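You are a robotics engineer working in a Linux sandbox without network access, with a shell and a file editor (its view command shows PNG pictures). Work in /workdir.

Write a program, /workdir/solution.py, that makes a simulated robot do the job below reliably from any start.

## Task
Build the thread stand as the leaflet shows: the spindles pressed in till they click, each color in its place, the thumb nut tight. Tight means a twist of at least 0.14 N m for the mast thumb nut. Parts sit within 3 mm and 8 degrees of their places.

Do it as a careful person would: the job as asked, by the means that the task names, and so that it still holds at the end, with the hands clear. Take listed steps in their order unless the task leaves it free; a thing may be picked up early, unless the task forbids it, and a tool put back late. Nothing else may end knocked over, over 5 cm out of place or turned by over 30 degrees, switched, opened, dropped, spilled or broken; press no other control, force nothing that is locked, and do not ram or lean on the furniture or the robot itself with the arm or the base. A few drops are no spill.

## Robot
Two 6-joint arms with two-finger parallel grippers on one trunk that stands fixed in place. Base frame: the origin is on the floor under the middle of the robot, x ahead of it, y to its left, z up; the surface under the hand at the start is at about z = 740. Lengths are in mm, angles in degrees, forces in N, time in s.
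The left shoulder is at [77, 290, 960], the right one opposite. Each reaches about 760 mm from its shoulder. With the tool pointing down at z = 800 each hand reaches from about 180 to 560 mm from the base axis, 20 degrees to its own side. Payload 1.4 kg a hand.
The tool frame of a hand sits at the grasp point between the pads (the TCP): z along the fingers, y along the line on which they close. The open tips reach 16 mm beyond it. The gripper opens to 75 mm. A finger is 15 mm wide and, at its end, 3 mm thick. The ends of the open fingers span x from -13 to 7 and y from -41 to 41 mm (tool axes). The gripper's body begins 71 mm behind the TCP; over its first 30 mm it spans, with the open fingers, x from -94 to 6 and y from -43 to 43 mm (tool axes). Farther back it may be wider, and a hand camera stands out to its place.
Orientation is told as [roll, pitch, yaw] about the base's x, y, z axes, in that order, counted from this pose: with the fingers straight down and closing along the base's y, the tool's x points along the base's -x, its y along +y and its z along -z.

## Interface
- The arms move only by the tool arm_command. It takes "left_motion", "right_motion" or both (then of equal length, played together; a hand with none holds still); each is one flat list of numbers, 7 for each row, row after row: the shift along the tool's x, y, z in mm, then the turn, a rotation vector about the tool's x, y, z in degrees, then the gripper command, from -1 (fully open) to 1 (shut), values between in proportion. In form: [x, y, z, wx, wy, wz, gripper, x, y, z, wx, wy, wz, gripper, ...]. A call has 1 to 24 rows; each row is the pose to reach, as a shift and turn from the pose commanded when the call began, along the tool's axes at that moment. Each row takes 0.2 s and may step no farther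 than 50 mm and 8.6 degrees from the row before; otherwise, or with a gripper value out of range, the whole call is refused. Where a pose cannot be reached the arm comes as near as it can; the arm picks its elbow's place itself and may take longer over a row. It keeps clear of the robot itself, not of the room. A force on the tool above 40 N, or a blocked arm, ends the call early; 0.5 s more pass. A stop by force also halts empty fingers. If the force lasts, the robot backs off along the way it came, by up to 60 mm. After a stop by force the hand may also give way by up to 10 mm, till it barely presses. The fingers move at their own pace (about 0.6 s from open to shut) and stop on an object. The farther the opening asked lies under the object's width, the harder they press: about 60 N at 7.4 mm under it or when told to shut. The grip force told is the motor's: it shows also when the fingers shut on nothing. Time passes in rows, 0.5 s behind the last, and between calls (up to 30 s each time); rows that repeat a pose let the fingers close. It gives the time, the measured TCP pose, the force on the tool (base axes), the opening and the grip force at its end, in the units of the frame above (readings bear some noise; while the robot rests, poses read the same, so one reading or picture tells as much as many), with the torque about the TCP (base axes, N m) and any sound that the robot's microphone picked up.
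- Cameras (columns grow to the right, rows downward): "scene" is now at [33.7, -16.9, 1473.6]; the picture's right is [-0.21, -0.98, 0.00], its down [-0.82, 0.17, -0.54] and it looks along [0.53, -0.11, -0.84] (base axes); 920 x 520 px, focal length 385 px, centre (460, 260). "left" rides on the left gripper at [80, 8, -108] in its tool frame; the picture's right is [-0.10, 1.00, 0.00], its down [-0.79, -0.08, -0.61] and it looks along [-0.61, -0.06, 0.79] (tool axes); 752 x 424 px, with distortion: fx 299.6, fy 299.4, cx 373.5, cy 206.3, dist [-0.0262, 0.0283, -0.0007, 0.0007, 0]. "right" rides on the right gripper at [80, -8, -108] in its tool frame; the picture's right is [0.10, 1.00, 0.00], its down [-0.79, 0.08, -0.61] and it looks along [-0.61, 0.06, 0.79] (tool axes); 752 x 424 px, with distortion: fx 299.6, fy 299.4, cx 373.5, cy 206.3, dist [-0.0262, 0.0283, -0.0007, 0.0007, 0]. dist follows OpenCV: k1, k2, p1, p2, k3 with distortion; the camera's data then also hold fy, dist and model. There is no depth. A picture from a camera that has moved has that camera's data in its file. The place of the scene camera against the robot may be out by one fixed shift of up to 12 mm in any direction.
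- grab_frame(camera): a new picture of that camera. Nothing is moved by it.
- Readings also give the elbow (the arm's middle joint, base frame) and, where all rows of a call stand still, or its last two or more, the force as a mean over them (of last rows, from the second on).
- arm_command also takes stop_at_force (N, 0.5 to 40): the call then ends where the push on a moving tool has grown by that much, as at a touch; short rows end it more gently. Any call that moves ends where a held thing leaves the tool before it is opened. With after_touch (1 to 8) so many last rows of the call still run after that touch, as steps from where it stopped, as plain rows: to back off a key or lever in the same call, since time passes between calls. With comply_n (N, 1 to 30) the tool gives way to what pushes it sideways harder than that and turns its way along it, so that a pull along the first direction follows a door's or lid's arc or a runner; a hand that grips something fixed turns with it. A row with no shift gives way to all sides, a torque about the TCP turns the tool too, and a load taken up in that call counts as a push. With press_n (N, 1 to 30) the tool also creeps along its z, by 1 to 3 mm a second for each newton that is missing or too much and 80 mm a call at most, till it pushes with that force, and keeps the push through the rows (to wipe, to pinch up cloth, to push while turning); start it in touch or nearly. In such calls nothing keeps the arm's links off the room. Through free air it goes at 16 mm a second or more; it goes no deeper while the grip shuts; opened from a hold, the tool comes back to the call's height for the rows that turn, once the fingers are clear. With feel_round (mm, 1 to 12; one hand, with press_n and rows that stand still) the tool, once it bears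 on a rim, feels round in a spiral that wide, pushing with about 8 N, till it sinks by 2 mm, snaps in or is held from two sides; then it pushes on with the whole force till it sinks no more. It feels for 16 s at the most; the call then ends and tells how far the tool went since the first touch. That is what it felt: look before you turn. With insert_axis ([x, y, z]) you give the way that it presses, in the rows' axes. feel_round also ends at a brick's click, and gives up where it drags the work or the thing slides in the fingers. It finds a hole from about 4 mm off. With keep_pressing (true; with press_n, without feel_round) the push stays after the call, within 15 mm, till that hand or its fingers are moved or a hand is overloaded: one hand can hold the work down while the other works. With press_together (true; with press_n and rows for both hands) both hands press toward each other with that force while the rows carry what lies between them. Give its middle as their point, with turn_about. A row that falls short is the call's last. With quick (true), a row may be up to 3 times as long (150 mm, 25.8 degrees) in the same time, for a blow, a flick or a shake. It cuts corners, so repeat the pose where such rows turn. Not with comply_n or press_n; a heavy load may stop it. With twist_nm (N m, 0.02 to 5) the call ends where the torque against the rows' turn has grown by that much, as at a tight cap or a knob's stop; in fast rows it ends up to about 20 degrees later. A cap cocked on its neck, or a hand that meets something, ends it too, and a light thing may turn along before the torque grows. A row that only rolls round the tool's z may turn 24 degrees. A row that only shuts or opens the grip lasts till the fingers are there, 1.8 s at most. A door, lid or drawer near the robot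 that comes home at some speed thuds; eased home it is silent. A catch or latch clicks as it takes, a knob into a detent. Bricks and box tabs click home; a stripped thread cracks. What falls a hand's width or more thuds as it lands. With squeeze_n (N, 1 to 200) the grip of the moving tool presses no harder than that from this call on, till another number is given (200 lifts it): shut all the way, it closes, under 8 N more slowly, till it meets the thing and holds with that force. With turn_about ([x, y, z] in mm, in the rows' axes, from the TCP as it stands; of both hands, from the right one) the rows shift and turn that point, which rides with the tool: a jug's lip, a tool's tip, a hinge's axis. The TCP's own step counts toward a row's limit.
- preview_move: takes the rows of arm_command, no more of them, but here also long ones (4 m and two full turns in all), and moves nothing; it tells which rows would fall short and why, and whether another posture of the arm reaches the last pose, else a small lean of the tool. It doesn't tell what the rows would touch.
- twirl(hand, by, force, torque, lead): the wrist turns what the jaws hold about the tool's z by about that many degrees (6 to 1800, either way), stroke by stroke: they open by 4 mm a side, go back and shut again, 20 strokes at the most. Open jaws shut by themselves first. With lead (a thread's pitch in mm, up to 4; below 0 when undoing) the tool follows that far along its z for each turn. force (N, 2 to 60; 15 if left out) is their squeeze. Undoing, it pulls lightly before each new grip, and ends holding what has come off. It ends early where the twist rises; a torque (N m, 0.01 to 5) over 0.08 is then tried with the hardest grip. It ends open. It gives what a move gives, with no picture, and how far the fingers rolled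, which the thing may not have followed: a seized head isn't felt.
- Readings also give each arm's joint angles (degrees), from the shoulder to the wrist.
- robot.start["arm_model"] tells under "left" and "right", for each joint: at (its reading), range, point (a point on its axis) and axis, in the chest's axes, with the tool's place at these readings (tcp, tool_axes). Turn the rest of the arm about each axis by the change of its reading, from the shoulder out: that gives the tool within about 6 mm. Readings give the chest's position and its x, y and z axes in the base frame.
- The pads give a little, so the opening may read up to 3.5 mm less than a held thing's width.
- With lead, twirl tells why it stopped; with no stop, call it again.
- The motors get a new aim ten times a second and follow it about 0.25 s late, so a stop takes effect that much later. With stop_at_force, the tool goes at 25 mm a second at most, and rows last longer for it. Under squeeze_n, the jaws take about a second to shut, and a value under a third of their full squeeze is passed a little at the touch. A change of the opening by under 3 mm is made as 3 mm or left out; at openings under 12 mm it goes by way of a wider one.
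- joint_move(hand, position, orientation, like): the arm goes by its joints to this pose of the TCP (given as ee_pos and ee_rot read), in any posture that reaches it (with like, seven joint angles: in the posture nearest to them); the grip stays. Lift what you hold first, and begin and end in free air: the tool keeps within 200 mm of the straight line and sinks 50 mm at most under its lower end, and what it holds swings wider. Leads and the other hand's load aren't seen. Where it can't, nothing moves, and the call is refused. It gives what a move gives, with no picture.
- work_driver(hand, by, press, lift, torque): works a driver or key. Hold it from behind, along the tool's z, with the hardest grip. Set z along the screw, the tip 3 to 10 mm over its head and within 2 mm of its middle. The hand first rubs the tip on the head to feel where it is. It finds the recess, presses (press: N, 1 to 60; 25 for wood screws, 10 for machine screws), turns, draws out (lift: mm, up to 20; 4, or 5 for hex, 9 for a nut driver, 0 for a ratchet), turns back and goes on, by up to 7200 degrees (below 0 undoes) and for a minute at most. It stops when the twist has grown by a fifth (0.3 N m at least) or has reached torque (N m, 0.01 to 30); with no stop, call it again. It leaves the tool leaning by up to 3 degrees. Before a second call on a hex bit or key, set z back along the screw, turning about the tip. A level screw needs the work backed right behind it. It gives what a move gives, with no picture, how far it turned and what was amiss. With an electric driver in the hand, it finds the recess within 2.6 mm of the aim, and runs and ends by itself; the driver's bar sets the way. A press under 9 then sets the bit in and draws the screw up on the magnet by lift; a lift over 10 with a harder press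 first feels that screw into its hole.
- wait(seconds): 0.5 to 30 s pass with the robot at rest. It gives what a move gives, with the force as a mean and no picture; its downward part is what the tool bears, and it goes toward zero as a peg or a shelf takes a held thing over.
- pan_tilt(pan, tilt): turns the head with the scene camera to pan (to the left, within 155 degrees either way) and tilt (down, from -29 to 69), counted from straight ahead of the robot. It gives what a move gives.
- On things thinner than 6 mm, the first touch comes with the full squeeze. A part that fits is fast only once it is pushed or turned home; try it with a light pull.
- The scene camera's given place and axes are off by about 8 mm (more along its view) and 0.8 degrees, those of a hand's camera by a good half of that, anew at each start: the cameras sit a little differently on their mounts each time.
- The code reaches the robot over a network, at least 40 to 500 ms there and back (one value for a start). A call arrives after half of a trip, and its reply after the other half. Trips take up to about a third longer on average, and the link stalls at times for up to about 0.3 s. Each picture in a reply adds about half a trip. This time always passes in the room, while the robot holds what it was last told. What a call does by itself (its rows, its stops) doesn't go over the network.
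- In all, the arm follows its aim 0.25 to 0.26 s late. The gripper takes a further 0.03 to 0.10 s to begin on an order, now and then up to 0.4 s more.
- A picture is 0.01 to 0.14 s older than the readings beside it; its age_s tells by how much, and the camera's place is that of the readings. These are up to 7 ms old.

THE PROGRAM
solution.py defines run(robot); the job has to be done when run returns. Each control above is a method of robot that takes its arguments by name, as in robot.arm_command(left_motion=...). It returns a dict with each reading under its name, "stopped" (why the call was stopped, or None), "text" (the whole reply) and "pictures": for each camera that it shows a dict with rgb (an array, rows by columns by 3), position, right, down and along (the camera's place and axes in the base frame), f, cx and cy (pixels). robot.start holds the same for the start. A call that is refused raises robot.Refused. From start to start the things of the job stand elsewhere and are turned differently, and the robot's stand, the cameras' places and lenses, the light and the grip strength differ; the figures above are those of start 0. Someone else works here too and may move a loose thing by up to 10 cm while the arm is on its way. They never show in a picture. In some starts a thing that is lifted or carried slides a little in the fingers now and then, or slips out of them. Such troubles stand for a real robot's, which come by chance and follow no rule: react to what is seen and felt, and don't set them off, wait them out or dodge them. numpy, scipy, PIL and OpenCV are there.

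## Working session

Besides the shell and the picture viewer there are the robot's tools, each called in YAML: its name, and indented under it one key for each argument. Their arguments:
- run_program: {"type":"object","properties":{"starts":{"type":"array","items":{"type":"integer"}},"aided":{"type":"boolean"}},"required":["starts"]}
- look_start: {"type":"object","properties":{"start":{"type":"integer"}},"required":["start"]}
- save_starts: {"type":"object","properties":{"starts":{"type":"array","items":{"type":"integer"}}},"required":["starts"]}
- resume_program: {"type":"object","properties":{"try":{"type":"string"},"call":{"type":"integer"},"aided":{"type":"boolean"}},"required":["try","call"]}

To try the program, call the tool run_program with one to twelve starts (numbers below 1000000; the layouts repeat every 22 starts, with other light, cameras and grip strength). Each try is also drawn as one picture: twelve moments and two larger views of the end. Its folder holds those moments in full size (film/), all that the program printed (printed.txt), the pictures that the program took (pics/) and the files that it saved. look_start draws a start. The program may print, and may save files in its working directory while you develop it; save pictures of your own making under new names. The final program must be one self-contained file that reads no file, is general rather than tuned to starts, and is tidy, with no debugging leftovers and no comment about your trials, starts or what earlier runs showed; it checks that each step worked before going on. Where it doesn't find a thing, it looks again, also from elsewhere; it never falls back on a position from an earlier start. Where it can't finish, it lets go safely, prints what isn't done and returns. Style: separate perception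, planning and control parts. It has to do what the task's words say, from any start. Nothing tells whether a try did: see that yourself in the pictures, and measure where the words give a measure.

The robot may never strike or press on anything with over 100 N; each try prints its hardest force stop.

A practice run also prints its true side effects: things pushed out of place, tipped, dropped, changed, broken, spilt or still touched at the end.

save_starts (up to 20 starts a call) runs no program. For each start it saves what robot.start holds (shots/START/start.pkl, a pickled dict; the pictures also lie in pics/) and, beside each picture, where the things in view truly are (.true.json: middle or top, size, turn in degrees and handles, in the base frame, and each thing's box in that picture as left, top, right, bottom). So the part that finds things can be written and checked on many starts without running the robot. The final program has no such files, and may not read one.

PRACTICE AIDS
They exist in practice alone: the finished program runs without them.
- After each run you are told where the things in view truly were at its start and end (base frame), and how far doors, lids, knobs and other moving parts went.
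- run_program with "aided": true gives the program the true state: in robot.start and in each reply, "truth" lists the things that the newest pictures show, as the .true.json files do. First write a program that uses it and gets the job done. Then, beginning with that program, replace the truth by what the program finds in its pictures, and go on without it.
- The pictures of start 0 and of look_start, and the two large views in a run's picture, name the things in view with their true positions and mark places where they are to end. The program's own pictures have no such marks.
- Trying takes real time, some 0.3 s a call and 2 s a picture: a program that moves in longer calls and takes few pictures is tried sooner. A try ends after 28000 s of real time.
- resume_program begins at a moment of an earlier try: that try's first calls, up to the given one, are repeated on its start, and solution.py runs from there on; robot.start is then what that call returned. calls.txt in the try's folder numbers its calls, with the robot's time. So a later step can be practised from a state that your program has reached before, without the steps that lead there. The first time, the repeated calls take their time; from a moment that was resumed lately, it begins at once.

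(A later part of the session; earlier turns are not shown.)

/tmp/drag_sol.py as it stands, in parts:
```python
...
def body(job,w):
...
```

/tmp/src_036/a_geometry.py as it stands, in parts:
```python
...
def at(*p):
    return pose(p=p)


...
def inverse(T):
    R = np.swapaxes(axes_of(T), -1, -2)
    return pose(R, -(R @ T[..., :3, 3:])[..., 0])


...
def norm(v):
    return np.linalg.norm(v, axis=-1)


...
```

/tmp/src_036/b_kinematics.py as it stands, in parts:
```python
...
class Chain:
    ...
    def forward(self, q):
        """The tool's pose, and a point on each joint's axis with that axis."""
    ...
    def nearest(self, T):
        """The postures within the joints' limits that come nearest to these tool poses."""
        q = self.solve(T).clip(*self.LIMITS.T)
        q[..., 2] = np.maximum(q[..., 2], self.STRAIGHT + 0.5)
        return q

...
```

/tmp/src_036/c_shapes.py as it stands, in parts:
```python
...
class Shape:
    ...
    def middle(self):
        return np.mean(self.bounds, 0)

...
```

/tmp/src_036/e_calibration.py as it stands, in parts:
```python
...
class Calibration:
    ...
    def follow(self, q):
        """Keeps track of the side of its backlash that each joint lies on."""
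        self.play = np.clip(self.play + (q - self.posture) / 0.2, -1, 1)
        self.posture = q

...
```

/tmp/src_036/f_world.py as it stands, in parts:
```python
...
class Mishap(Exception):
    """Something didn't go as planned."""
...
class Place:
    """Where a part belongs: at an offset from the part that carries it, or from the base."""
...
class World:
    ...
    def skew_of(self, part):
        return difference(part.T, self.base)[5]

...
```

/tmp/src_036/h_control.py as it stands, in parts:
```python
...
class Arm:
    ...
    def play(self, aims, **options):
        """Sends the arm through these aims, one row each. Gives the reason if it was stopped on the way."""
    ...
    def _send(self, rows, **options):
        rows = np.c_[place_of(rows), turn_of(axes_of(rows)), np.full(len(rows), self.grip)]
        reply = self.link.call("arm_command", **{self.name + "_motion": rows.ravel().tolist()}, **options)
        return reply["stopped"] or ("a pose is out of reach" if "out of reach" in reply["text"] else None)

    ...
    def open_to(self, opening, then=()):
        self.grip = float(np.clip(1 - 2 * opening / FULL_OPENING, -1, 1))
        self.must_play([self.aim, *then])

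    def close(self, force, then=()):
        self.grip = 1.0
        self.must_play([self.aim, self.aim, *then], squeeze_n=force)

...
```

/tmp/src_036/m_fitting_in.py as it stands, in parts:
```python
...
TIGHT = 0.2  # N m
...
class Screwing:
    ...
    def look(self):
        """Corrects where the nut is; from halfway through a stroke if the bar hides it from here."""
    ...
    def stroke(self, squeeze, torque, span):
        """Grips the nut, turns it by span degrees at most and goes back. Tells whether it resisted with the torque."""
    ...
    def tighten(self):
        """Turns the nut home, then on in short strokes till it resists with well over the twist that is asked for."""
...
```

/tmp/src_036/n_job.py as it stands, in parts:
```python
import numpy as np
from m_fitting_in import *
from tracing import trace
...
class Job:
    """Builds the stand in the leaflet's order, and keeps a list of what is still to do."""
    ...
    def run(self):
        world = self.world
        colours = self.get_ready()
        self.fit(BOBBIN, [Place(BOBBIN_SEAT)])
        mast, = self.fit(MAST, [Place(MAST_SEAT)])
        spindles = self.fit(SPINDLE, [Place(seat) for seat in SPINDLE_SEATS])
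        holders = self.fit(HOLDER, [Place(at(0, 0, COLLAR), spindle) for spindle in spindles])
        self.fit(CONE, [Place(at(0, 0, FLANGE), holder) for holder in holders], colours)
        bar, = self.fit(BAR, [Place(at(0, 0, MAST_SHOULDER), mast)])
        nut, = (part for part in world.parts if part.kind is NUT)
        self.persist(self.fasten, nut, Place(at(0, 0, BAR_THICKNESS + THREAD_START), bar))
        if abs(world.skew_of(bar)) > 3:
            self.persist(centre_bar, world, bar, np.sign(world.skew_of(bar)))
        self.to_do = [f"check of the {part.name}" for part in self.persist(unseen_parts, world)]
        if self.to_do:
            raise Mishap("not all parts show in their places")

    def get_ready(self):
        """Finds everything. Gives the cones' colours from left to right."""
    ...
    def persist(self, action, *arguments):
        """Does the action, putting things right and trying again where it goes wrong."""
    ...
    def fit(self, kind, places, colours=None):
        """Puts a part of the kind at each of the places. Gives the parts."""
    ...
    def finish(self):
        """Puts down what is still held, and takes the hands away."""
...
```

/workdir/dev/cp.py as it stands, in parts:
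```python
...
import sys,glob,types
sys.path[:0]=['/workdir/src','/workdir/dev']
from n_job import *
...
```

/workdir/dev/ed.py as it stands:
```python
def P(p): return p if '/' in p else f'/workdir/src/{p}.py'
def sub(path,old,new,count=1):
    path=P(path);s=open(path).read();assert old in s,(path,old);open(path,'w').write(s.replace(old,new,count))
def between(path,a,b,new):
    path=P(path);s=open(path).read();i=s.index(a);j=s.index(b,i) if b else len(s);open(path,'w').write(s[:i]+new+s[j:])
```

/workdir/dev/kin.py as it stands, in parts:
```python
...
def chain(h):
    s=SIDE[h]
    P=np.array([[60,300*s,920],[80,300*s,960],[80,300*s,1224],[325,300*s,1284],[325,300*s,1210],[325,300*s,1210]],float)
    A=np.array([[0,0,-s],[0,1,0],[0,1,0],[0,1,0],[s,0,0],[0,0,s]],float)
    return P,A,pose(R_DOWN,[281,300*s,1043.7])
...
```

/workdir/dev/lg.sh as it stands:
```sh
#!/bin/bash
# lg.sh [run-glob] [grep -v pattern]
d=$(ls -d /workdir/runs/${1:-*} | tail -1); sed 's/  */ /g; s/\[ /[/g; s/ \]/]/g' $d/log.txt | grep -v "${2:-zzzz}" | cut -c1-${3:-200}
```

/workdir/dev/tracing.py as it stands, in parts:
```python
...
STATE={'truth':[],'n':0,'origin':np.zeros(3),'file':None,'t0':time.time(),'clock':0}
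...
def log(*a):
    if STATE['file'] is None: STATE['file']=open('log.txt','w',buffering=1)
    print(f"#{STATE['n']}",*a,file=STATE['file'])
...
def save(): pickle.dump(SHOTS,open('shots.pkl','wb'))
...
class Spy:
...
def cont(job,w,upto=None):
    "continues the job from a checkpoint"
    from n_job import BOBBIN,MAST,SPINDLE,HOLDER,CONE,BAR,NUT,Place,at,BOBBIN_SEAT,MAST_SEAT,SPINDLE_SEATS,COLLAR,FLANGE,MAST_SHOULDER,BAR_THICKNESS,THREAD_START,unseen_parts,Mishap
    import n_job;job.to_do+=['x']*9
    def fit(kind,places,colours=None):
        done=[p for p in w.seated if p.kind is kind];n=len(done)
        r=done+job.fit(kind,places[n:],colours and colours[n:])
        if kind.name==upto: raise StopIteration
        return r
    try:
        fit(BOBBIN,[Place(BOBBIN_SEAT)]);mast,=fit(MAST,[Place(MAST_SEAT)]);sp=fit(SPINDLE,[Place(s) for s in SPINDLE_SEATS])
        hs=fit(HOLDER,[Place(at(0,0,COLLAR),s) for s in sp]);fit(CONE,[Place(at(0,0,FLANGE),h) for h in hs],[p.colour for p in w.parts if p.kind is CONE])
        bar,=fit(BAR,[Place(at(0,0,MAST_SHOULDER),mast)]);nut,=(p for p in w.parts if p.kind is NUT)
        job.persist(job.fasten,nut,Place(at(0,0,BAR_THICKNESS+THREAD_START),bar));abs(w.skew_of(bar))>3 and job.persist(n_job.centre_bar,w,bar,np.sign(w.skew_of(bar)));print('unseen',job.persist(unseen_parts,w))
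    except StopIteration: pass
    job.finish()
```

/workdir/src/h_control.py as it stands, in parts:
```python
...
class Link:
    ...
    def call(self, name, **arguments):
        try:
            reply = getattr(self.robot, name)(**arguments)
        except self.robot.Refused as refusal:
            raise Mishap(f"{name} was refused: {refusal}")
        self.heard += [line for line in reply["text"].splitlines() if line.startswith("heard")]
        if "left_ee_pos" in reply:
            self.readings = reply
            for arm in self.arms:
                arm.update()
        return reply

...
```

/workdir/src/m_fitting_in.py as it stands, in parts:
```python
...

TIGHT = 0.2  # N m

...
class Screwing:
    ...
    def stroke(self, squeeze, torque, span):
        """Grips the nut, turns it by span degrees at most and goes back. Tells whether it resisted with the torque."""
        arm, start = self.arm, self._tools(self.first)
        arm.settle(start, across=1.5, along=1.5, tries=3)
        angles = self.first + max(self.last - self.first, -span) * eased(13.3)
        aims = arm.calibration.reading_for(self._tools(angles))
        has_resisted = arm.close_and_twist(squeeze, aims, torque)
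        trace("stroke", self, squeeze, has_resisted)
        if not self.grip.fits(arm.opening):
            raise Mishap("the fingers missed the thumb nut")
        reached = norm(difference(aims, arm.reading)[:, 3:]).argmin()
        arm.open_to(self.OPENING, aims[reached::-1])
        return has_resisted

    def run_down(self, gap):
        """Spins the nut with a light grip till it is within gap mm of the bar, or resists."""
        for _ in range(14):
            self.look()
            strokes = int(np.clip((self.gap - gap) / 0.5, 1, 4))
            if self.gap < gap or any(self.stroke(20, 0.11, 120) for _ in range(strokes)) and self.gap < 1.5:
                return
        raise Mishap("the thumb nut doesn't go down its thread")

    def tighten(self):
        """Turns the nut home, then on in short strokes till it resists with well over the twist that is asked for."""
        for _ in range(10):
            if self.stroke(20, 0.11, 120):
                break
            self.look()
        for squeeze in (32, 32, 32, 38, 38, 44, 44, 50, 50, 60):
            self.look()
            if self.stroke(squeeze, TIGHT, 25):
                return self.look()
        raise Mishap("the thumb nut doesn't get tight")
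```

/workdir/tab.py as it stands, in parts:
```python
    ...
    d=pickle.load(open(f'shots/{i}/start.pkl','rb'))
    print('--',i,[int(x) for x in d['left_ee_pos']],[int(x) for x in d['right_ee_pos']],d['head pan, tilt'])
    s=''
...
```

```bash
cd /workdir; dev/lg.sh 036_start76 look 150 | awk -F'[# ]' '$2>640 && $2<816' | grep -v " fit \|arm_command" | cut -c1-120; dev/lg.sh 036_start77 look 170 | awk -F'[# ]' '$2>150 && $2<205' | cut -c1-170
```

```text
#641 stroke 20 False turned -111 dz -1.8 M [0.03 0.12 -0.07] w 26.8
#643 stroke 20 False turned -111 dz -0.4 M [0. -0.04 0.03] w 26.4
#646 stroke 20 False turned -111 dz -2.9 M [0.05 -0.07 0.02] w 27.2
#648 stroke 20 False turned -110 dz -3.6 M [0.04 -0.08 0.03] w 26.8
#650 gap 4.97 skew -2.7 bar[7.5 2. 204.] y-93.0 t0 nut[37.5 0. 220.] y49.0 t0 base[-0.5 0. 20.] y-90.0 t0
#652 stroke 20 False turned -110 dz -3.9 M [0.03 -0.07 0.08] w 26.8
#654 stroke 20 False turned -111 dz 0.1 M [-0.05 0.08 0.03] w 27.2
#656 stroke 20 False turned -111 dz -1.8 M [-0.04 -0.03 -0.02] w 26.8
#658 stroke 20 False turned -111 dz -0.4 M [0.04 -0.03 0.08] w 26.8
#660 gap 3.43 skew -1.5 bar[7.5 1. 204.] y-92.0 t0 nut[37.5 0. 219.] y-29.0 t0 base[-0.5 0. 20.] y-90.0 t0
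#664 stroke 20 False turned -110 dz -2.9 M [0.04 -0.04 0.05] w 27.2
#667 stroke 20 False turned -111 dz -0.5 M [0.17 0.05 -0.02] w 26.4
#670 stroke 20 False turned -111 dz -1.4 M [0.06 0. 0.05] w 26.8
#672 stroke 20 False turned -111 dz -1.4 M [0.04 0.13 0.01] w 27.2
#674 gap 2.82 skew -1.7 bar[7.5 1. 204.] y-92.0 t0 nut[37.5 0. 218.] y-108.0 t0 base[-0.5 0. 20.] y-90.0 t0
#675 stroke 20 False turned -111 dz -2.1 M [-0.02 0.04 0.05] w 26.4
#677 stroke 20 False turned -111 dz -3.7 M [0.03 -0.04 0.08] w 26.8
#682 stroke 20 False turned -111 dz -0.9 M [-0.02 -0.05 -0.01] w 27.0
#684 gap 1.27 skew -2.6 bar[7.5 2. 204.] y-93.0 t0 nut[37.5 0. 217.] y-76.0 t0 base[-0.5 0. 20.] y-90.0 t0
#687 stroke 20 False turned -111 dz 1.2 M [-0.05 -0.02 0.05] w 26.4
#689 gap 1.20 skew -2.3 bar[7.5 2. 204.] y-92.0 t0 nut[37.5 0. 217.] y174.0 t0 base[-0.5 0. 20.] y-90.0 t0
#692 stroke 20 False turned -110 dz -4.6 M [0.05 0.04 0.06] w 27.2
#694 gap -0.27 skew -3.2 bar[7.5 2. 204.] y-93.0 t0 nut[37.5 0. 217.] y63.0 t0 base[-0.5 0. 20.] y-90.0 t0
#707 bar 1.5687431945900367
#710 gap 0.76 skew 2.3 bar[7.5 -1. 204.] y-88.0 t0 nut[38.5 0. 217.] y65.0 t0 base[-0.5 0. 20.] y-90.0 t0
#712 gap 0.81 skew 1.8 bar[7.5 -1. 204.] y-88.0 t0 nut[38.5 0. 217.] y65.0 t0 base[-0.5 0. 20.] y-90.0 t0
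#715 gap 0.97 skew 1.9 bar[7.5 -1. 204.] y-88.0 t0 nut[38.5 0. 217.] y65.0 t0 base[-0.5 0. 20.] y-90.0 t0
#716 STEP run down clock 1878.2 real 2660 cpu 178
#720 stroke 20 True turned -20 dz -4.1 M [-0.01 0.02 0.] w 27.2
#722 gap 0.72 skew 1.4 bar[7.5 -1. 204.] y-89.0 t0 nut[37.5 0. 216.] y44.0 t0 base[-0.5 0. 20.] y-90.0 t0
#724 stroke 32 False turned -24 dz 0.9 M [-0.01 0.09 0.05] w 26.2
#726 gap 0.62 skew 0.1 bar[7.5 0. 204.] y-90.0 t0 nut[37.5 0. 216.] y21.0 t0 base[-0.5 0. 20.] y-90.0 t0
#728 stroke 32 False turned -24 dz 0.1 M [0.01 0.08 0.04] w 26.6
#730 gap 0.40 skew -0.9 bar[7.5 1. 204.] y-91.0 t0 nut[37.5 0. 216.] y-2.0 t0 base[-0.5 0. 20.] y-90.0 t0
#732 stroke 32 False turned -24 dz -1.5 M [0.11 -0.06 0.03] w 26.8
#734 gap -0.01 skew -1.6 bar[7.5 1. 204.] y-92.0 t0 nut[37.5 0. 216.] y-27.0 t0 base[-0.5 0. 20.] y-90.0 t0
#736 stroke 38 False turned -24 dz -0.8 M [-0.06 0.04 0.03] w 26.8
#738 gap -0.18 skew -1.3 bar[7.5 1. 204.] y-92.0 t0 nut[37.5 0. 216.] y-51.0 t0 base[-0.5 0. 20.] y-90.0 t0
#740 stroke 38 False turned -24 dz -3.3 M [-0.04 0.05 0.02] w 26.6
#742 gap -0.38 skew -1.8 bar[7.5 1. 204.] y-92.0 t0 nut[37.5 0. 216.] y-75.0 t0 base[-0.5 0. 20.] y-90.0 t0
#745 stroke 44 False turned -24 dz -0.8 M [0.04 0.03 0.02] w 26.0
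#747 gap -0.52 skew -1.2 bar[7.5 1. 204.] y-91.0 t0 nut[37.5 0. 216.] y-99.0 t0 base[-0.5 0. 20.] y-90.0 t0
#750 stroke 44 False turned -24 dz -4.0 M [0.03 -0.1 0.01] w 26.8
#752 gap 0.14 skew -2.3 bar[7.5 1. 204.] y-92.0 t0 nut[37.5 0. 216.] y-123.0 t0 base[-0.5 0. 20.] y-90.0 t0
#753 stroke 50 False turned -24 dz 0.8 M [-0.02 0.11 0.05] w 26.8
#755 gap 0.04 skew -1.2 bar[7.5 1. 204.] y-92.0 t0 nut[37.5 0. 216.] y-146.0 t0 base[-0.5 0. 20.] y-90.0 t0
#756 stroke 50 False turned -24 dz 0.1 M [-0.02 0.04 0.02] w 26.8
#758 gap 0.13 skew -0.9 bar[7.5 1. 204.] y-91.0 t0 nut[37.5 0. 216.] y-170.0 t0 base[-0.5 0. 20.] y-90.0 t0
#760 stroke 60 False turned -24 dz 0.4 M [-0.03 0.06 0.03] w 26.4
#761 MISHAP the thumb nut doesn't get tight @ tighten < fasten
#766 base 0.7108253757692818 [-0.13 0.64 -0. 0. -0. 0.07]
#770 gap 0.21 skew -1.0 bar[7.5 1. 204.] y-91.0 t0 nut[37.5 0. 216.] y166.0 t0 base[-0.5 0. 20.] y-90.0 t0
#772 gap 0.18 skew -1.4 bar[7.5 1. 204.] y-91.0 t0 nut[37.5 0. 216.] y166.0 t0 base[-0.5 0. 20.] y-90.0 t0
#775 gap 0.31 skew -1.1 bar[7.5 1. 204.] y-91.0 t0 nut[37.5 0. 216.] y166.0 t0 base[-0.5 0. 20.] y-90.0 t0
#777 gap 0.42 skew -1.0 bar[7.5 1. 204.] y-91.0 t0 nut[37.5 0. 216.] y166.0 t0 base[-0.5 0. 20.] y-90.0 t0
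#790 bar 1.6565694111702063
#793 gap 0.30 skew 2.0 bar[7.5 -1. 204.] y-88.0 t0 nut[38.5 0. 216.] y168.0 t0 base[-0.5 0. 20.] y-90.0 t0
#795 gap 0.13 skew 1.6 bar[7.5 -1. 204.] y-88.0 t0 nut[38.5 0. 216.] y168.0 t0 base[-0.5 0. 20.] y-90.0 t0
#798 gap 0.26 skew 1.7 bar[7.5 -1. 204.] y-88.0 t0 nut[38.5 0. 216.] y168.0 t0 base[-0.5 0. 20.] y-90.0 t0
#799 STEP run down clock 2143.0 real 3113 cpu 197
#800 stroke 20 False turned -111 dz 0.7 M [0.01 0.13 0.03] w 26.8
#802 gap 0.14 skew -0.8 bar[7.5 1. 204.] y-91.0 t0 nut[37.5 0. 215.] y56.0 t0 base[-0.5 0. 20.] y-90.0 t0
#807 stroke 20 True turned -24 dz 0.2 M [0.04 -0.05 0.01] w 27.2
#809 gap 0.13 skew 0.4 bar[7.5 0. 204.] y-90.0 t0 nut[37.5 0. 215.] y33.0 t0 base[-0.5 0. 20.] y-90.0 t0
#813 stroke 32 True turned -18 dz -2.4 M [-0.01 0.06 0.12] w 26.4
#815 gap 0.04 skew -1.1 bar[7.5 1. 204.] y-91.0 t0 nut[37.5 0. 215.] y21.0 t0 base[-0.5 0. 20.] y-90.0 t0
#155 fit spindle [38, 39] 0.62/110 0.41/91 [-0.8 0.5 -0.2 -0.5 -0.9 -0.] err[0.2 0. 0.5] tilt 1.3/0 base [0.1 0.3 0.]
#155 measured 2 2 0.34
#155 line_up spindle miss [0.2 -1.6 -12.9 0.5 1.2 -0.] 
#159 fit spindle [40, 41] 0.60/114 0.51/85 [0.1 -0. -0.1 0.3 0.6 0.] err[0.4 0.1 0.2] tilt 1.6/1 base [0.1 0.3 0.]
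#159 measured 2 2 0.34
#159 line_up spindle miss [0.5 -0.2 -1.6 -0.7 -1.5 -0.] 
#165 bear off[-0.6 0.3 13.6 0.1 0.1 -0.1] push[0. -0.2 -1.8] F[0.4 -1. 0.3] w7.2
#166 bear off[-0.2 0.3 13. 0.1 0.1 -0.1] push[-0.1 -0.2 -1.6] F[-1.4 0.5 1.8] w7.2
#167 bear off[-0.3 -0.2 13.5 -0.1 0.2 0.] push[0.1 -0.3 -1.9] F[0.9 0.3 1.] w7.2
#168 bear off[-0.6 0.1 13.4 0.2 0.4 -0.] push[0.2 -0.3 -2.1] F[0.9 -0.2 0.7] w7.2
#169 bear off[1.7 -0.9 14.9 -0.1 0.1 -0.1] push[0.3 -0.3 -2.5] F[0.1 -0.2 3.] w6.8
#170 bear off[-2.1 0.9 14.3 0. 0.2 -0.1] push[0.8 -0.5 -2.9] F[1. 0.5 3.2] w6.8
#171 bear off[0.2 -0.6 14.5 0.1 0.1 -0.1] push[0.7 -0.4 -2.7] F[-1.2 0.8 4.7] w6.8
#172 bear off[1.9 0.2 14.8 0. 0. 0.1] push[0.2 -0.4 -2.4] F[0.1 0.3 4.8] w6.8
#173 bear off[-0.3 -0.4 14.3 0. 0. -0.1] push[0.2 -0.2 -2.2] F[-0.3 0.6 0.9] w6.8
#174 bear off[0.3 -0.6 14.5 0. 0.1 -0.1] push[0.5 -0.1 -2.4] F[1.1 -0.4 0.5] w6.8
#175 bear off[-1.2 0.7 13.8 -0. 0.3 -0.2] push[0.1 -0.2 -2.1] F[-1. 0.5 1.] w6.8
#176 bear off[0.9 0. 14.5 -0.1 0. -0.2] push[0.5 -0.4 -2.6] F[1.2 -0.7 3.] w6.8
#177 bear off[-2.8 2.3 10. 0.4 0.6 -0.3] push[-0.3 -0. -0.7] F[0.1 0. -0.2] w6.8
#178 pressed off[-2.8 2.1 7.6 0.2 0.7 -0.1] push[-0.9 0.4 -1.4] F[1.1 0. 0.9] w6.8 None
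#179 pressed off[-2.3 2.8 7.2 0.1 0.8 -0.1] push[-0.4 0. -2.4] F[-1.7 -0.4 0.9] w6.8 None
#180 pressed off[-2.2 2.4 7. -0.3 0.9 0.1] push[-0.3 0.2 -2.5] F[1. -0.8 2.1] w6.8 None
#180 MISHAP the spindle doesn't click @ put_in < install
#184 base 0.7802593448463403 [0.96 1.2 0. -0. 0. -0.05]
#188 fit spindle [42, 43] 0.64/110 0.56/72 [-3.1 1.7 -0.5 -3.3 -5.7 0.1] err[0.6 -0.1 0.5] tilt 6.0/7 base [-0. 0.5 0.1]
#188 measured 2 2 0.42
#188 line_up spindle miss [3.8 -2.6 4. 3.6 4.8 0.] 
#193 fit spindle [44, 45] 0.47/109 0.56/75 [-2.7 1.5 -0.2 -3.1 -5.3 0.] err[0.1 -0.2 0.5] tilt 0.4/1 base [-0. 0.4 0.1]
#193 measured 2 2 0.41
#193 line_up spindle miss [0. -0.5 0.1 -0.1 -0.4 0.] 
#194 bear off[-0.4 0.4 9.4 0.5 0.7 0.2] push[-0.2 -0. -1.5] F[1.4 0.5 0.3] w6.8
#195 ! arm_command heard: snap
#195 pressed off[0.3 0.7 0.7 0.4 0.6 0.2] push[-1.9 0.9 1.4] F[0.8 -1. -1.] w6.8 None
#200 fit spindle [46, 47] 0.56/111 0.65/91 [-0.2 -0. -3.5 0.2 0.3 0.] err[-0.2 0.3 -2.9] tilt 0.4/0 base [-0.1 0.4 0.1]
#200 seated spindle [-0.22 -0.04 -3.5 0.16 0.33 0.] 0.6223818391811673 0.6423078098442713 [-0.02 -0.1 0.14 0.03 0.08 0.]
#200 STEP spindle clock 456.1 real 778 cpu 71
```

```bash
cd /workdir; grep -H "slipped out\|has slid\|show in the hand" runs/*/log.txt | sed 's/runs\///; s/\/log.txt//; s/MISHAP the//; s/check_hold < play < must_play <//' | cut -c1-150; grep -h "  *fit " runs/03[06]*/log.txt | wc -l
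```

```text
024_start12:#159  spindle slipped out of the left hand @  follow < travel < carry_over < line_up < put_in < install
024_start8:#453  blue cone slipped out of the right hand @  follow < travel < carry_over < line_up < put_in < install
027_start0:#122  mast doesn't show in the hand @ __init__ < see_held < take < fetch < install
027_start0:#135  mast doesn't show in the hand @ __init__ < measure_held < line_up < put_in < install
027_start10:#314  cone holder doesn't show in the hand @ __init__ < see_held < take < fetch < install
027_start10:#318  cone holder doesn't show in the hand @ __init__ < measure_held < line_up < put_in < install
027_start12:#275  cone holder slipped out of the left hand @  follow < travel < carry_over < line_up < put_in < install
027_start14:#95  cone holder doesn't show in the hand @ __init__ < see_held < take < move_aside
027_start15:#127  mast doesn't show in the hand @ __init__ < see_held < take < fetch < install
027_start21:#74  cone holder doesn't show in the hand @ __init__ < see_held < take < move_aside
027_start21:#562  blue cone doesn't show in the hand @ __init__ < measure_held < line_up < put_in < install
027_start3:#231  mast slipped out of the left hand @  nudge < correct < settle < set_down < put_aside < recover
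030_start65:#407  red cone slipped out of the right hand @  follow < travel < set_down < fetch < install
030_start66:#73  cone holder slipped out of the left hand @  nudge < correct < shift < take < move_aside
036_start68:#349  cone holder slipped out of the left hand @  follow < travel < carry_over < line_up < put_in < install
1243
```

```bash
cd /workdir; cat > /tmp/e7.py <<'E'
import sys;sys.path[:0]=['/workdir/dev']
from ed import *
sub('m_fitting_in','''        """Grips the nut, turns it by span degrees at most and goes back. Tells whether it resisted with the torque."""''',
'''        """Grips the nut, turns it by span degrees at most and goes back.

        Gives the angle at which it resisted with the torque; infinity if it didn't.
        """''')
sub('m_fitting_in','''        arm.open_to(self.OPENING, aims[reached::-1])
        return has_resisted
''','''        arm.open_to(self.OPENING, aims[reached::-1])
        return self.first - angles[reached] if has_resisted else np.inf
''')
sub('m_fitting_in','''any(self.stroke(20, 0.11, 120) for _ in range(strokes))''','''any(self.stroke(20, SNUG, 120) < 120 for _ in range(strokes))''')
between('m_fitting_in','    def tighten(self):',None,'''    def tighten(self):
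        """Turns the nut home, then on in short strokes till it stands fast against well over the twist that is asked for."""
        for _ in range(10):
            if self.stroke(20, SNUG, 120) < 120:
                break
            self.look()
        for squeeze in (32, 32, 32, 38, 38, 44, 44, 50, 50, 60):
            self.look()
            if self.stroke(squeeze, TIGHT, 25) < 9:
                return self.look()
        raise Mishap("the thumb nut doesn't get tight")
''')
sub('m_fitting_in','TIGHT = 0.2  # N m','SNUG, TIGHT = 0.11, 0.2  # N m')
sub('n_job','''        if abs(world.skew_of(bar)) > 3:
            self.persist(centre_bar, world, bar, np.sign(world.skew_of(bar)))
''','''        if abs(world.skew_of(bar) - 0.5) > 2.5:
            self.persist(centre_bar, world, bar, min(world.skew_of(bar) + 5, 0.5))
''')
sub('/workdir/dev/tracing.py',"abs(w.skew_of(bar))>3 and job.persist(n_job.centre_bar,w,bar,np.sign(w.skew_of(bar)))","abs(w.skew_of(bar)-.5)>2.5 and job.persist(n_job.centre_bar,w,bar,min(w.skew_of(bar)+5,.5))")
E
python3 /tmp/e7.py; cat > dev/inject.py <<'E'
"drops parts on purpose, to try the recovery"
import sys;sys.path[:0]=['/workdir/src','/workdir/dev']
import n_job,tracing,traceback
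from n_job import *
def install(drops,seed):
    rng=np.random.default_rng(seed);follow=Arm.follow
    def dropping(self,route):
        p=self.held
        if p and drops.get(p.kind.name,0)>0 and sys._getframe(2).f_code.co_name=='carry_over' and not getattr(p,'dropped',0):
            drops[p.kind.name]-=1;p.dropped=1
            route=[self.chain.nearest(self.aim),*route[1:]]
            qs=np.concatenate([np.linspace(a,b,int(norm(b-a)/2)+2)[:-1] for a,b in zip(route,route[1:])]+[[route[-1]]]);k=int(rng.uniform(.05,.95)*len(qs))
            self.play(self.chain.forward(qs[:k+1])[0])
            tracing.log('INJECT drop',p.name,p.middle.round())
            self.grip=float(1-2*(self.opening+5)/75);rest=np.r_[qs[k:k+4],[qs[min(k+3,len(qs)-1)]]*2];aims=self.chain.forward(rest)[0]
            self._send(inverse(self.aim)@aims);self.aim=aims[-1]
            self.close(20)
            tracing.log('INJECT failed to drop')
            return follow(self,[route[0],route[-1]])
        return follow(self,route)
    Arm.follow=dropping
def run_with(robot,drops,body):
    install(drops,int(abs(robot.start['left_ee_pos'][0]*10+robot.start['right_ee_pos'][1]*1000)))
    job=Job(tracing.Spy(robot));w=job.world;job.to_do+=['x']*9
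    try: body(job,w,job.get_ready());print('done')
    except Exception as e: tracing.log(traceback.format_exc());print('FAILED',repr(e))
    finally: job.finish();tracing.log('END',tracing.STATE['clock']);tracing.save()
def spindles(job,w,c):
    job.awkward=[];job.fit(SPINDLE,[Place(s) for s in SPINDLE_SEATS]);job.fit(BOBBIN,[Place(BOBBIN_SEAT)])
def tall(job,w,c):
    job.awkward=[];mast,=job.fit(MAST,[Place(MAST_SEAT)]);bar,=job.fit(BAR,[Place(at(0,0,MAST_SHOULDER),mast)]);nut,=(p for p in w.parts if p.kind is NUT)
    job.persist(job.install,nut,Place(at(0,0,BAR_THICKNESS+THREAD_START),bar))
E
cat > solution.py <<'E'
import sys;sys.path[:0]=['/workdir/src','/workdir/dev']
import inject
def run(robot): inject.run_with(robot,{'spindle':3,'bobbin':1},inject.spindles)
E
rm -f runs/036_start{68,69,70,71,73,74}/cp_*
```

```text
(no output)
```

run_program:
  starts: [1,2,7,15]
  aided: true

```text
start 1: the program ran to its end; ended at 2883 s after 1096 calls; force stops 0; side effects: none; picture: runs/037_start1/film.png
truly, at the start (base frame, mm): cone holder middle [548.0, 371.0, 754.0], turned -76.0 degrees; red thread cone middle [450.0, -256.0, 769.0], turned -145.0 degrees; cone holder middle [573.0, 223.0, 765.0], turned 135.0 degrees; yellow thread cone middle [483.0, -364.0, 780.0], turned -15.0 degrees; cone holder middle [695.0, 317.0, 765.0], turned 121.0 degrees; blue thread cone middle [594.0, -220.0, 780.0], turned 43.0 degrees; square mast middle [688.0, 164.0, 765.0], turned 44.0 degrees; guide bar middle [677.0, -220.0, 763.0], turned -90.0 degrees; wound bobbin middle [468.0, -104.0, 751.0], turned -84.0 degrees; spindle middle [523.0, 232.0, 797.0], turned -90.0 degrees; spindle middle [523.0, 190.0, 797.0], turned -90.0 degrees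; spindle middle [523.0, 148.0, 797.0], turned -90.0 degrees; mast thumb nut middle [424.0, 102.0, 747.0], turned 159.0 degrees; jar sealer head middle [370.0, 770.0, 1027.0], slid to 0.2 (shut 0.0, open 36.0); thread stand base middle [554.0, -20.0, 771.0], turned -90.0 degrees; jar sealer middle [415.0, 780.0, 970.0], turned 0.0 degrees
truly, at the end (base frame, mm): cone holder middle [548.0, 371.0, 754.0], turned -76.0 degrees; red thread cone middle [378.0, -230.0, 769.0], turned -136.0 degrees; cone holder middle [573.0, 223.0, 765.0], turned 135.0 degrees; yellow thread cone middle [483.0, -364.0, 780.0], turned -15.0 degrees; cone holder middle [695.0, 317.0, 765.0], turned 121.0 degrees; blue thread cone middle [594.0, -220.0, 780.0], turned 43.0 degrees; square mast middle [688.0, 164.0, 765.0], turned 43.0 degrees; guide bar middle [677.0, -220.0, 763.0], turned -90.0 degrees; wound bobbin middle [380.0, -30.0, 746.0], turned -66.0 degrees; spindle middle [524.0, 55.0, 799.0], turned 31.0 degrees; spindle middle [522.0, 40.0, 775.0], turned -121.0 degrees; spindle middle [523.0, 148.0, 797.0], turned -90.0 degrees; mast thumb nut middle [415.0, 208.0, 747.0], turned 171.0 degrees; jar sealer middle [415.0, 780.0, 970.0], turned 0.0 degrees
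truly, parts that move: jar sealer head slides from 0 (shut) to 36 (open) mm: 0.2 at the start, 0.2 to 0.2 on the way, 0.2 at the end
FAILED Mishap("the spindle doesn't show anywhere")

start 2: the program ran to its end; ended at 2479 s after 942 calls; force stops 0; side effects: none; picture: runs/037_start2/film.png
truly, at the start (base frame, mm): cone holder middle [472.0, 355.0, 765.0], turned -104.0 degrees; red thread cone middle [484.0, -203.0, 780.0], turned 100.0 degrees; yellow thread cone middle [483.0, -283.0, 780.0], turned 136.0 degrees; cone holder middle [702.0, 136.0, 754.0], turned -140.0 degrees; blue thread cone middle [351.0, 112.0, 769.0], turned 130.0 degrees; square mast middle [588.0, 215.0, 765.0], turned 44.0 degrees; guide bar middle [577.0, -170.0, 763.0], turned -90.0 degrees; wound bobbin middle [333.0, -46.0, 746.0], turned 22.0 degrees; spindle middle [423.0, 282.0, 797.0], turned -90.0 degrees; spindle middle [423.0, 240.0, 797.0], turned -90.0 degrees; spindle middle [423.0, 198.0, 797.0], turned -90.0 degrees; mast thumb nut middle [397.0, -180.0, 758.0], turned 94.0 degrees; thread stand base middle [455.0, 30.0, 771.0], turned -90.0 degrees; thread stand parts board middle [508.0, 30.0, 753.0], turned -90.0 degrees; yellow t-shirt middle [610.0, -456.0, 768.0], its own corners (two of the hem, then the upper outer ends) [[547.0, -438.0, 742.0], [575.0, -525.0, 742.0], [606.0, -552.0, 741.0], [566.0, -374.0, 741.0]], the middle of its top edge [709.0, -477.0, 742.0], 20% lying open
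truly, at the end (base frame, mm): cone holder middle [472.0, 355.0, 765.0], turned -104.0 degrees; red thread cone middle [484.0, -203.0, 780.0], turned 100.0 degrees; cone holder middle [564.0, 401.0, 762.0], turned 12.0 degrees; yellow thread cone middle [483.0, -283.0, 780.0], turned 136.0 degrees; cone holder middle [702.0, 136.0, 754.0], turned -140.0 degrees; blue thread cone middle [351.0, 112.0, 769.0], turned 130.0 degrees; square mast middle [588.0, 215.0, 765.0], turned 39.0 degrees; guide bar middle [577.0, -170.0, 763.0], turned -90.0 degrees; wound bobbin middle [478.0, -39.0, 779.0], turned -16.0 degrees; spindle middle [414.0, 116.0, 799.0], turned 109.0 degrees; spindle middle [414.0, 41.0, 799.0], turned 109.0 degrees; spindle middle [413.0, -34.0, 799.0], turned 121.0 degrees; mast thumb nut middle [397.0, -180.0, 758.0], turned 94.0 degrees; canning lid middle [530.0, 730.0, 951.0], turned -10.0 degrees; jar sealer middle [315.0, 830.0, 970.0], turned 0.0 degrees; new plum jam jar middle [530.0, 730.0, 896.0], turned -10.0 degrees
truly, parts that move: jar sealer head slides from 0 (shut) to 36 (open) mm: 0.2 at the start, 0.2 to 0.2 on the way, 0.2 at the end
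done

start 7: the program ran to its end; ended at 2052 s after 860 calls; force stops 0; side effects: none; picture: runs/037_start7/film.png
truly, at the start (base frame, mm): cone holder middle [496.0, 313.0, 754.0], turned -161.0 degrees; red thread cone middle [581.0, -415.0, 780.0], turned -107.0 degrees; cone holder middle [416.0, 241.0, 761.0], turned 175.0 degrees; yellow thread cone middle [466.0, -218.0, 780.0], turned -86.0 degrees; cone holder middle [590.0, 177.0, 765.0], turned -169.0 degrees; blue thread cone middle [381.0, -207.0, 769.0], turned 165.0 degrees; square mast middle [638.0, 114.0, 765.0], turned 44.0 degrees; guide bar middle [627.0, -270.0, 763.0], turned -90.0 degrees; wound bobbin middle [407.0, 3.0, 746.0], turned -12.0 degrees; spindle middle [473.0, 182.0, 797.0], turned -90.0 degrees; spindle middle [473.0, 140.0, 797.0], turned -90.0 degrees; spindle middle [473.0, 98.0, 797.0], turned -90.0 degrees; mast thumb nut middle [436.0, -340.0, 758.0], turned 118.0 degrees; jar sealer head middle [320.0, 721.0, 1027.0], slid to 0.2 (shut 0.0, open 36.0); thread stand base middle [504.0, -70.0, 771.0], turned -90.0 degrees; jar sealer middle [365.0, 730.0, 970.0], turned 0.0 degrees
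truly, at the end (base frame, mm): cone holder middle [496.0, 313.0, 754.0], turned -161.0 degrees; red thread cone middle [581.0, -415.0, 780.0], turned -107.0 degrees; cone holder middle [416.0, 241.0, 761.0], turned 175.0 degrees; yellow thread cone middle [466.0, -218.0, 780.0], turned -86.0 degrees; cone holder middle [590.0, 177.0, 765.0], turned -169.0 degrees; blue thread cone middle [381.0, -207.0, 769.0], turned 165.0 degrees; square mast middle [638.0, 114.0, 765.0], turned 45.0 degrees; guide bar middle [627.0, -270.0, 763.0], turned -90.0 degrees; wound bobbin middle [407.0, 3.0, 746.0], turned -12.0 degrees; spindle middle [566.0, 5.0, 764.0], turned 25.0 degrees; spindle middle [473.0, 140.0, 797.0], turned -90.0 degrees; spindle middle [473.0, 98.0, 797.0], turned -90.0 degrees; mast thumb nut middle [436.0, -340.0, 758.0], turned 118.0 degrees; jar sealer head middle [320.0, 721.0, 1027.0], slid to 0.2 (shut 0.0, open 36.0); jar sealer middle [365.0, 730.0, 970.0], turned 0.0 degrees; canning lid middle [580.0, 630.0, 951.0], turned -10.0 degrees
truly, parts that move: jar sealer head slides from 0 (shut) to 36 (open) mm: 0.2 at the start, 0.2 to 0.2 on the way, 0.2 at the end; jar sealer pump slides from 0 (shut) to 40 (open) mm: -0 at the start, -0 to -0 on the way, -0 at the end
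FAILED Mishap("the spindle doesn't show anywhere")

start 15: the program ran to its end; ended at 2663 s after 1143 calls; force stops 0; side effects: none; picture: runs/037_start15/film.png
truly, at the start (base frame, mm): cone holder middle [682.0, 164.0, 765.0], turned -101.0 degrees; red thread cone middle [375.0, -219.0, 769.0], turned -3.0 degrees; cone holder middle [434.0, 201.0, 765.0], turned -65.0 degrees; cone holder middle [558.0, 277.0, 754.0], turned -163.0 degrees; blue thread cone middle [381.0, -317.0, 769.0], turned -16.0 degrees; square mast middle [638.0, 64.0, 765.0], turned 45.0 degrees; guide bar middle [627.0, -320.0, 763.0], turned -90.0 degrees; wound bobbin middle [370.0, -69.0, 746.0], turned -37.0 degrees; spindle middle [473.0, 132.0, 797.0], turned -90.0 degrees; spindle middle [473.0, 90.0, 797.0], turned -90.0 degrees; spindle middle [473.0, 48.0, 797.0], turned -90.0 degrees; mast thumb nut middle [465.0, -319.0, 758.0], turned -148.0 degrees; jar sealer middle [365.0, 680.0, 970.0], turned 0.0 degrees; jar sealer pump middle [435.0, 700.0, 996.0], slid to -0.0 (shut 0.0, open 40.0); thread stand base middle [504.0, -120.0, 771.0], turned -90.0 degrees; canning lid middle [580.0, 580.0, 951.0], turned -10.0 degrees
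truly, at the end (base frame, mm): cone holder middle [687.0, 165.0, 765.0], turned -101.0 degrees; red thread cone middle [375.0, -219.0, 769.0], turned -3.0 degrees; cone holder middle [438.0, 204.0, 765.0], turned -65.0 degrees; yellow thread cone middle [537.0, -305.0, 780.0], turned -20.0 degrees; cone holder middle [524.0, 399.0, 754.0], turned -126.0 degrees; blue thread cone middle [381.0, -317.0, 769.0], turned -16.0 degrees; square mast middle [642.0, 66.0, 765.0], turned 36.0 degrees; guide bar middle [628.0, -319.0, 763.0], turned -91.0 degrees; wound bobbin middle [537.0, -226.0, 779.0], turned -78.0 degrees; spindle middle [446.0, -86.0, 799.0], turned 111.0 degrees; spindle middle [459.0, -159.0, 800.0], turned -152.0 degrees; spindle middle [473.0, -233.0, 799.0], turned 159.0 degrees; mast thumb nut middle [466.0, -317.0, 758.0], turned -148.0 degrees; jar sealer middle [365.0, 680.0, 970.0], turned 0.0 degrees; canning lid middle [580.0, 580.0, 951.0], turned -10.0 degrees; new plum jam jar middle [580.0, 580.0, 896.0], turned -10.0 degrees
truly, parts that move: jar sealer pump slides from 0 (shut) to 40 (open) mm: -0 at the start, -0 to -0 on the way, -0 at the end; jar sealer head slides from 0 (shut) to 36 (open) mm: 0.2 at the start, 0.2 to 0.2 on the way, 0.2 at the end
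done
```

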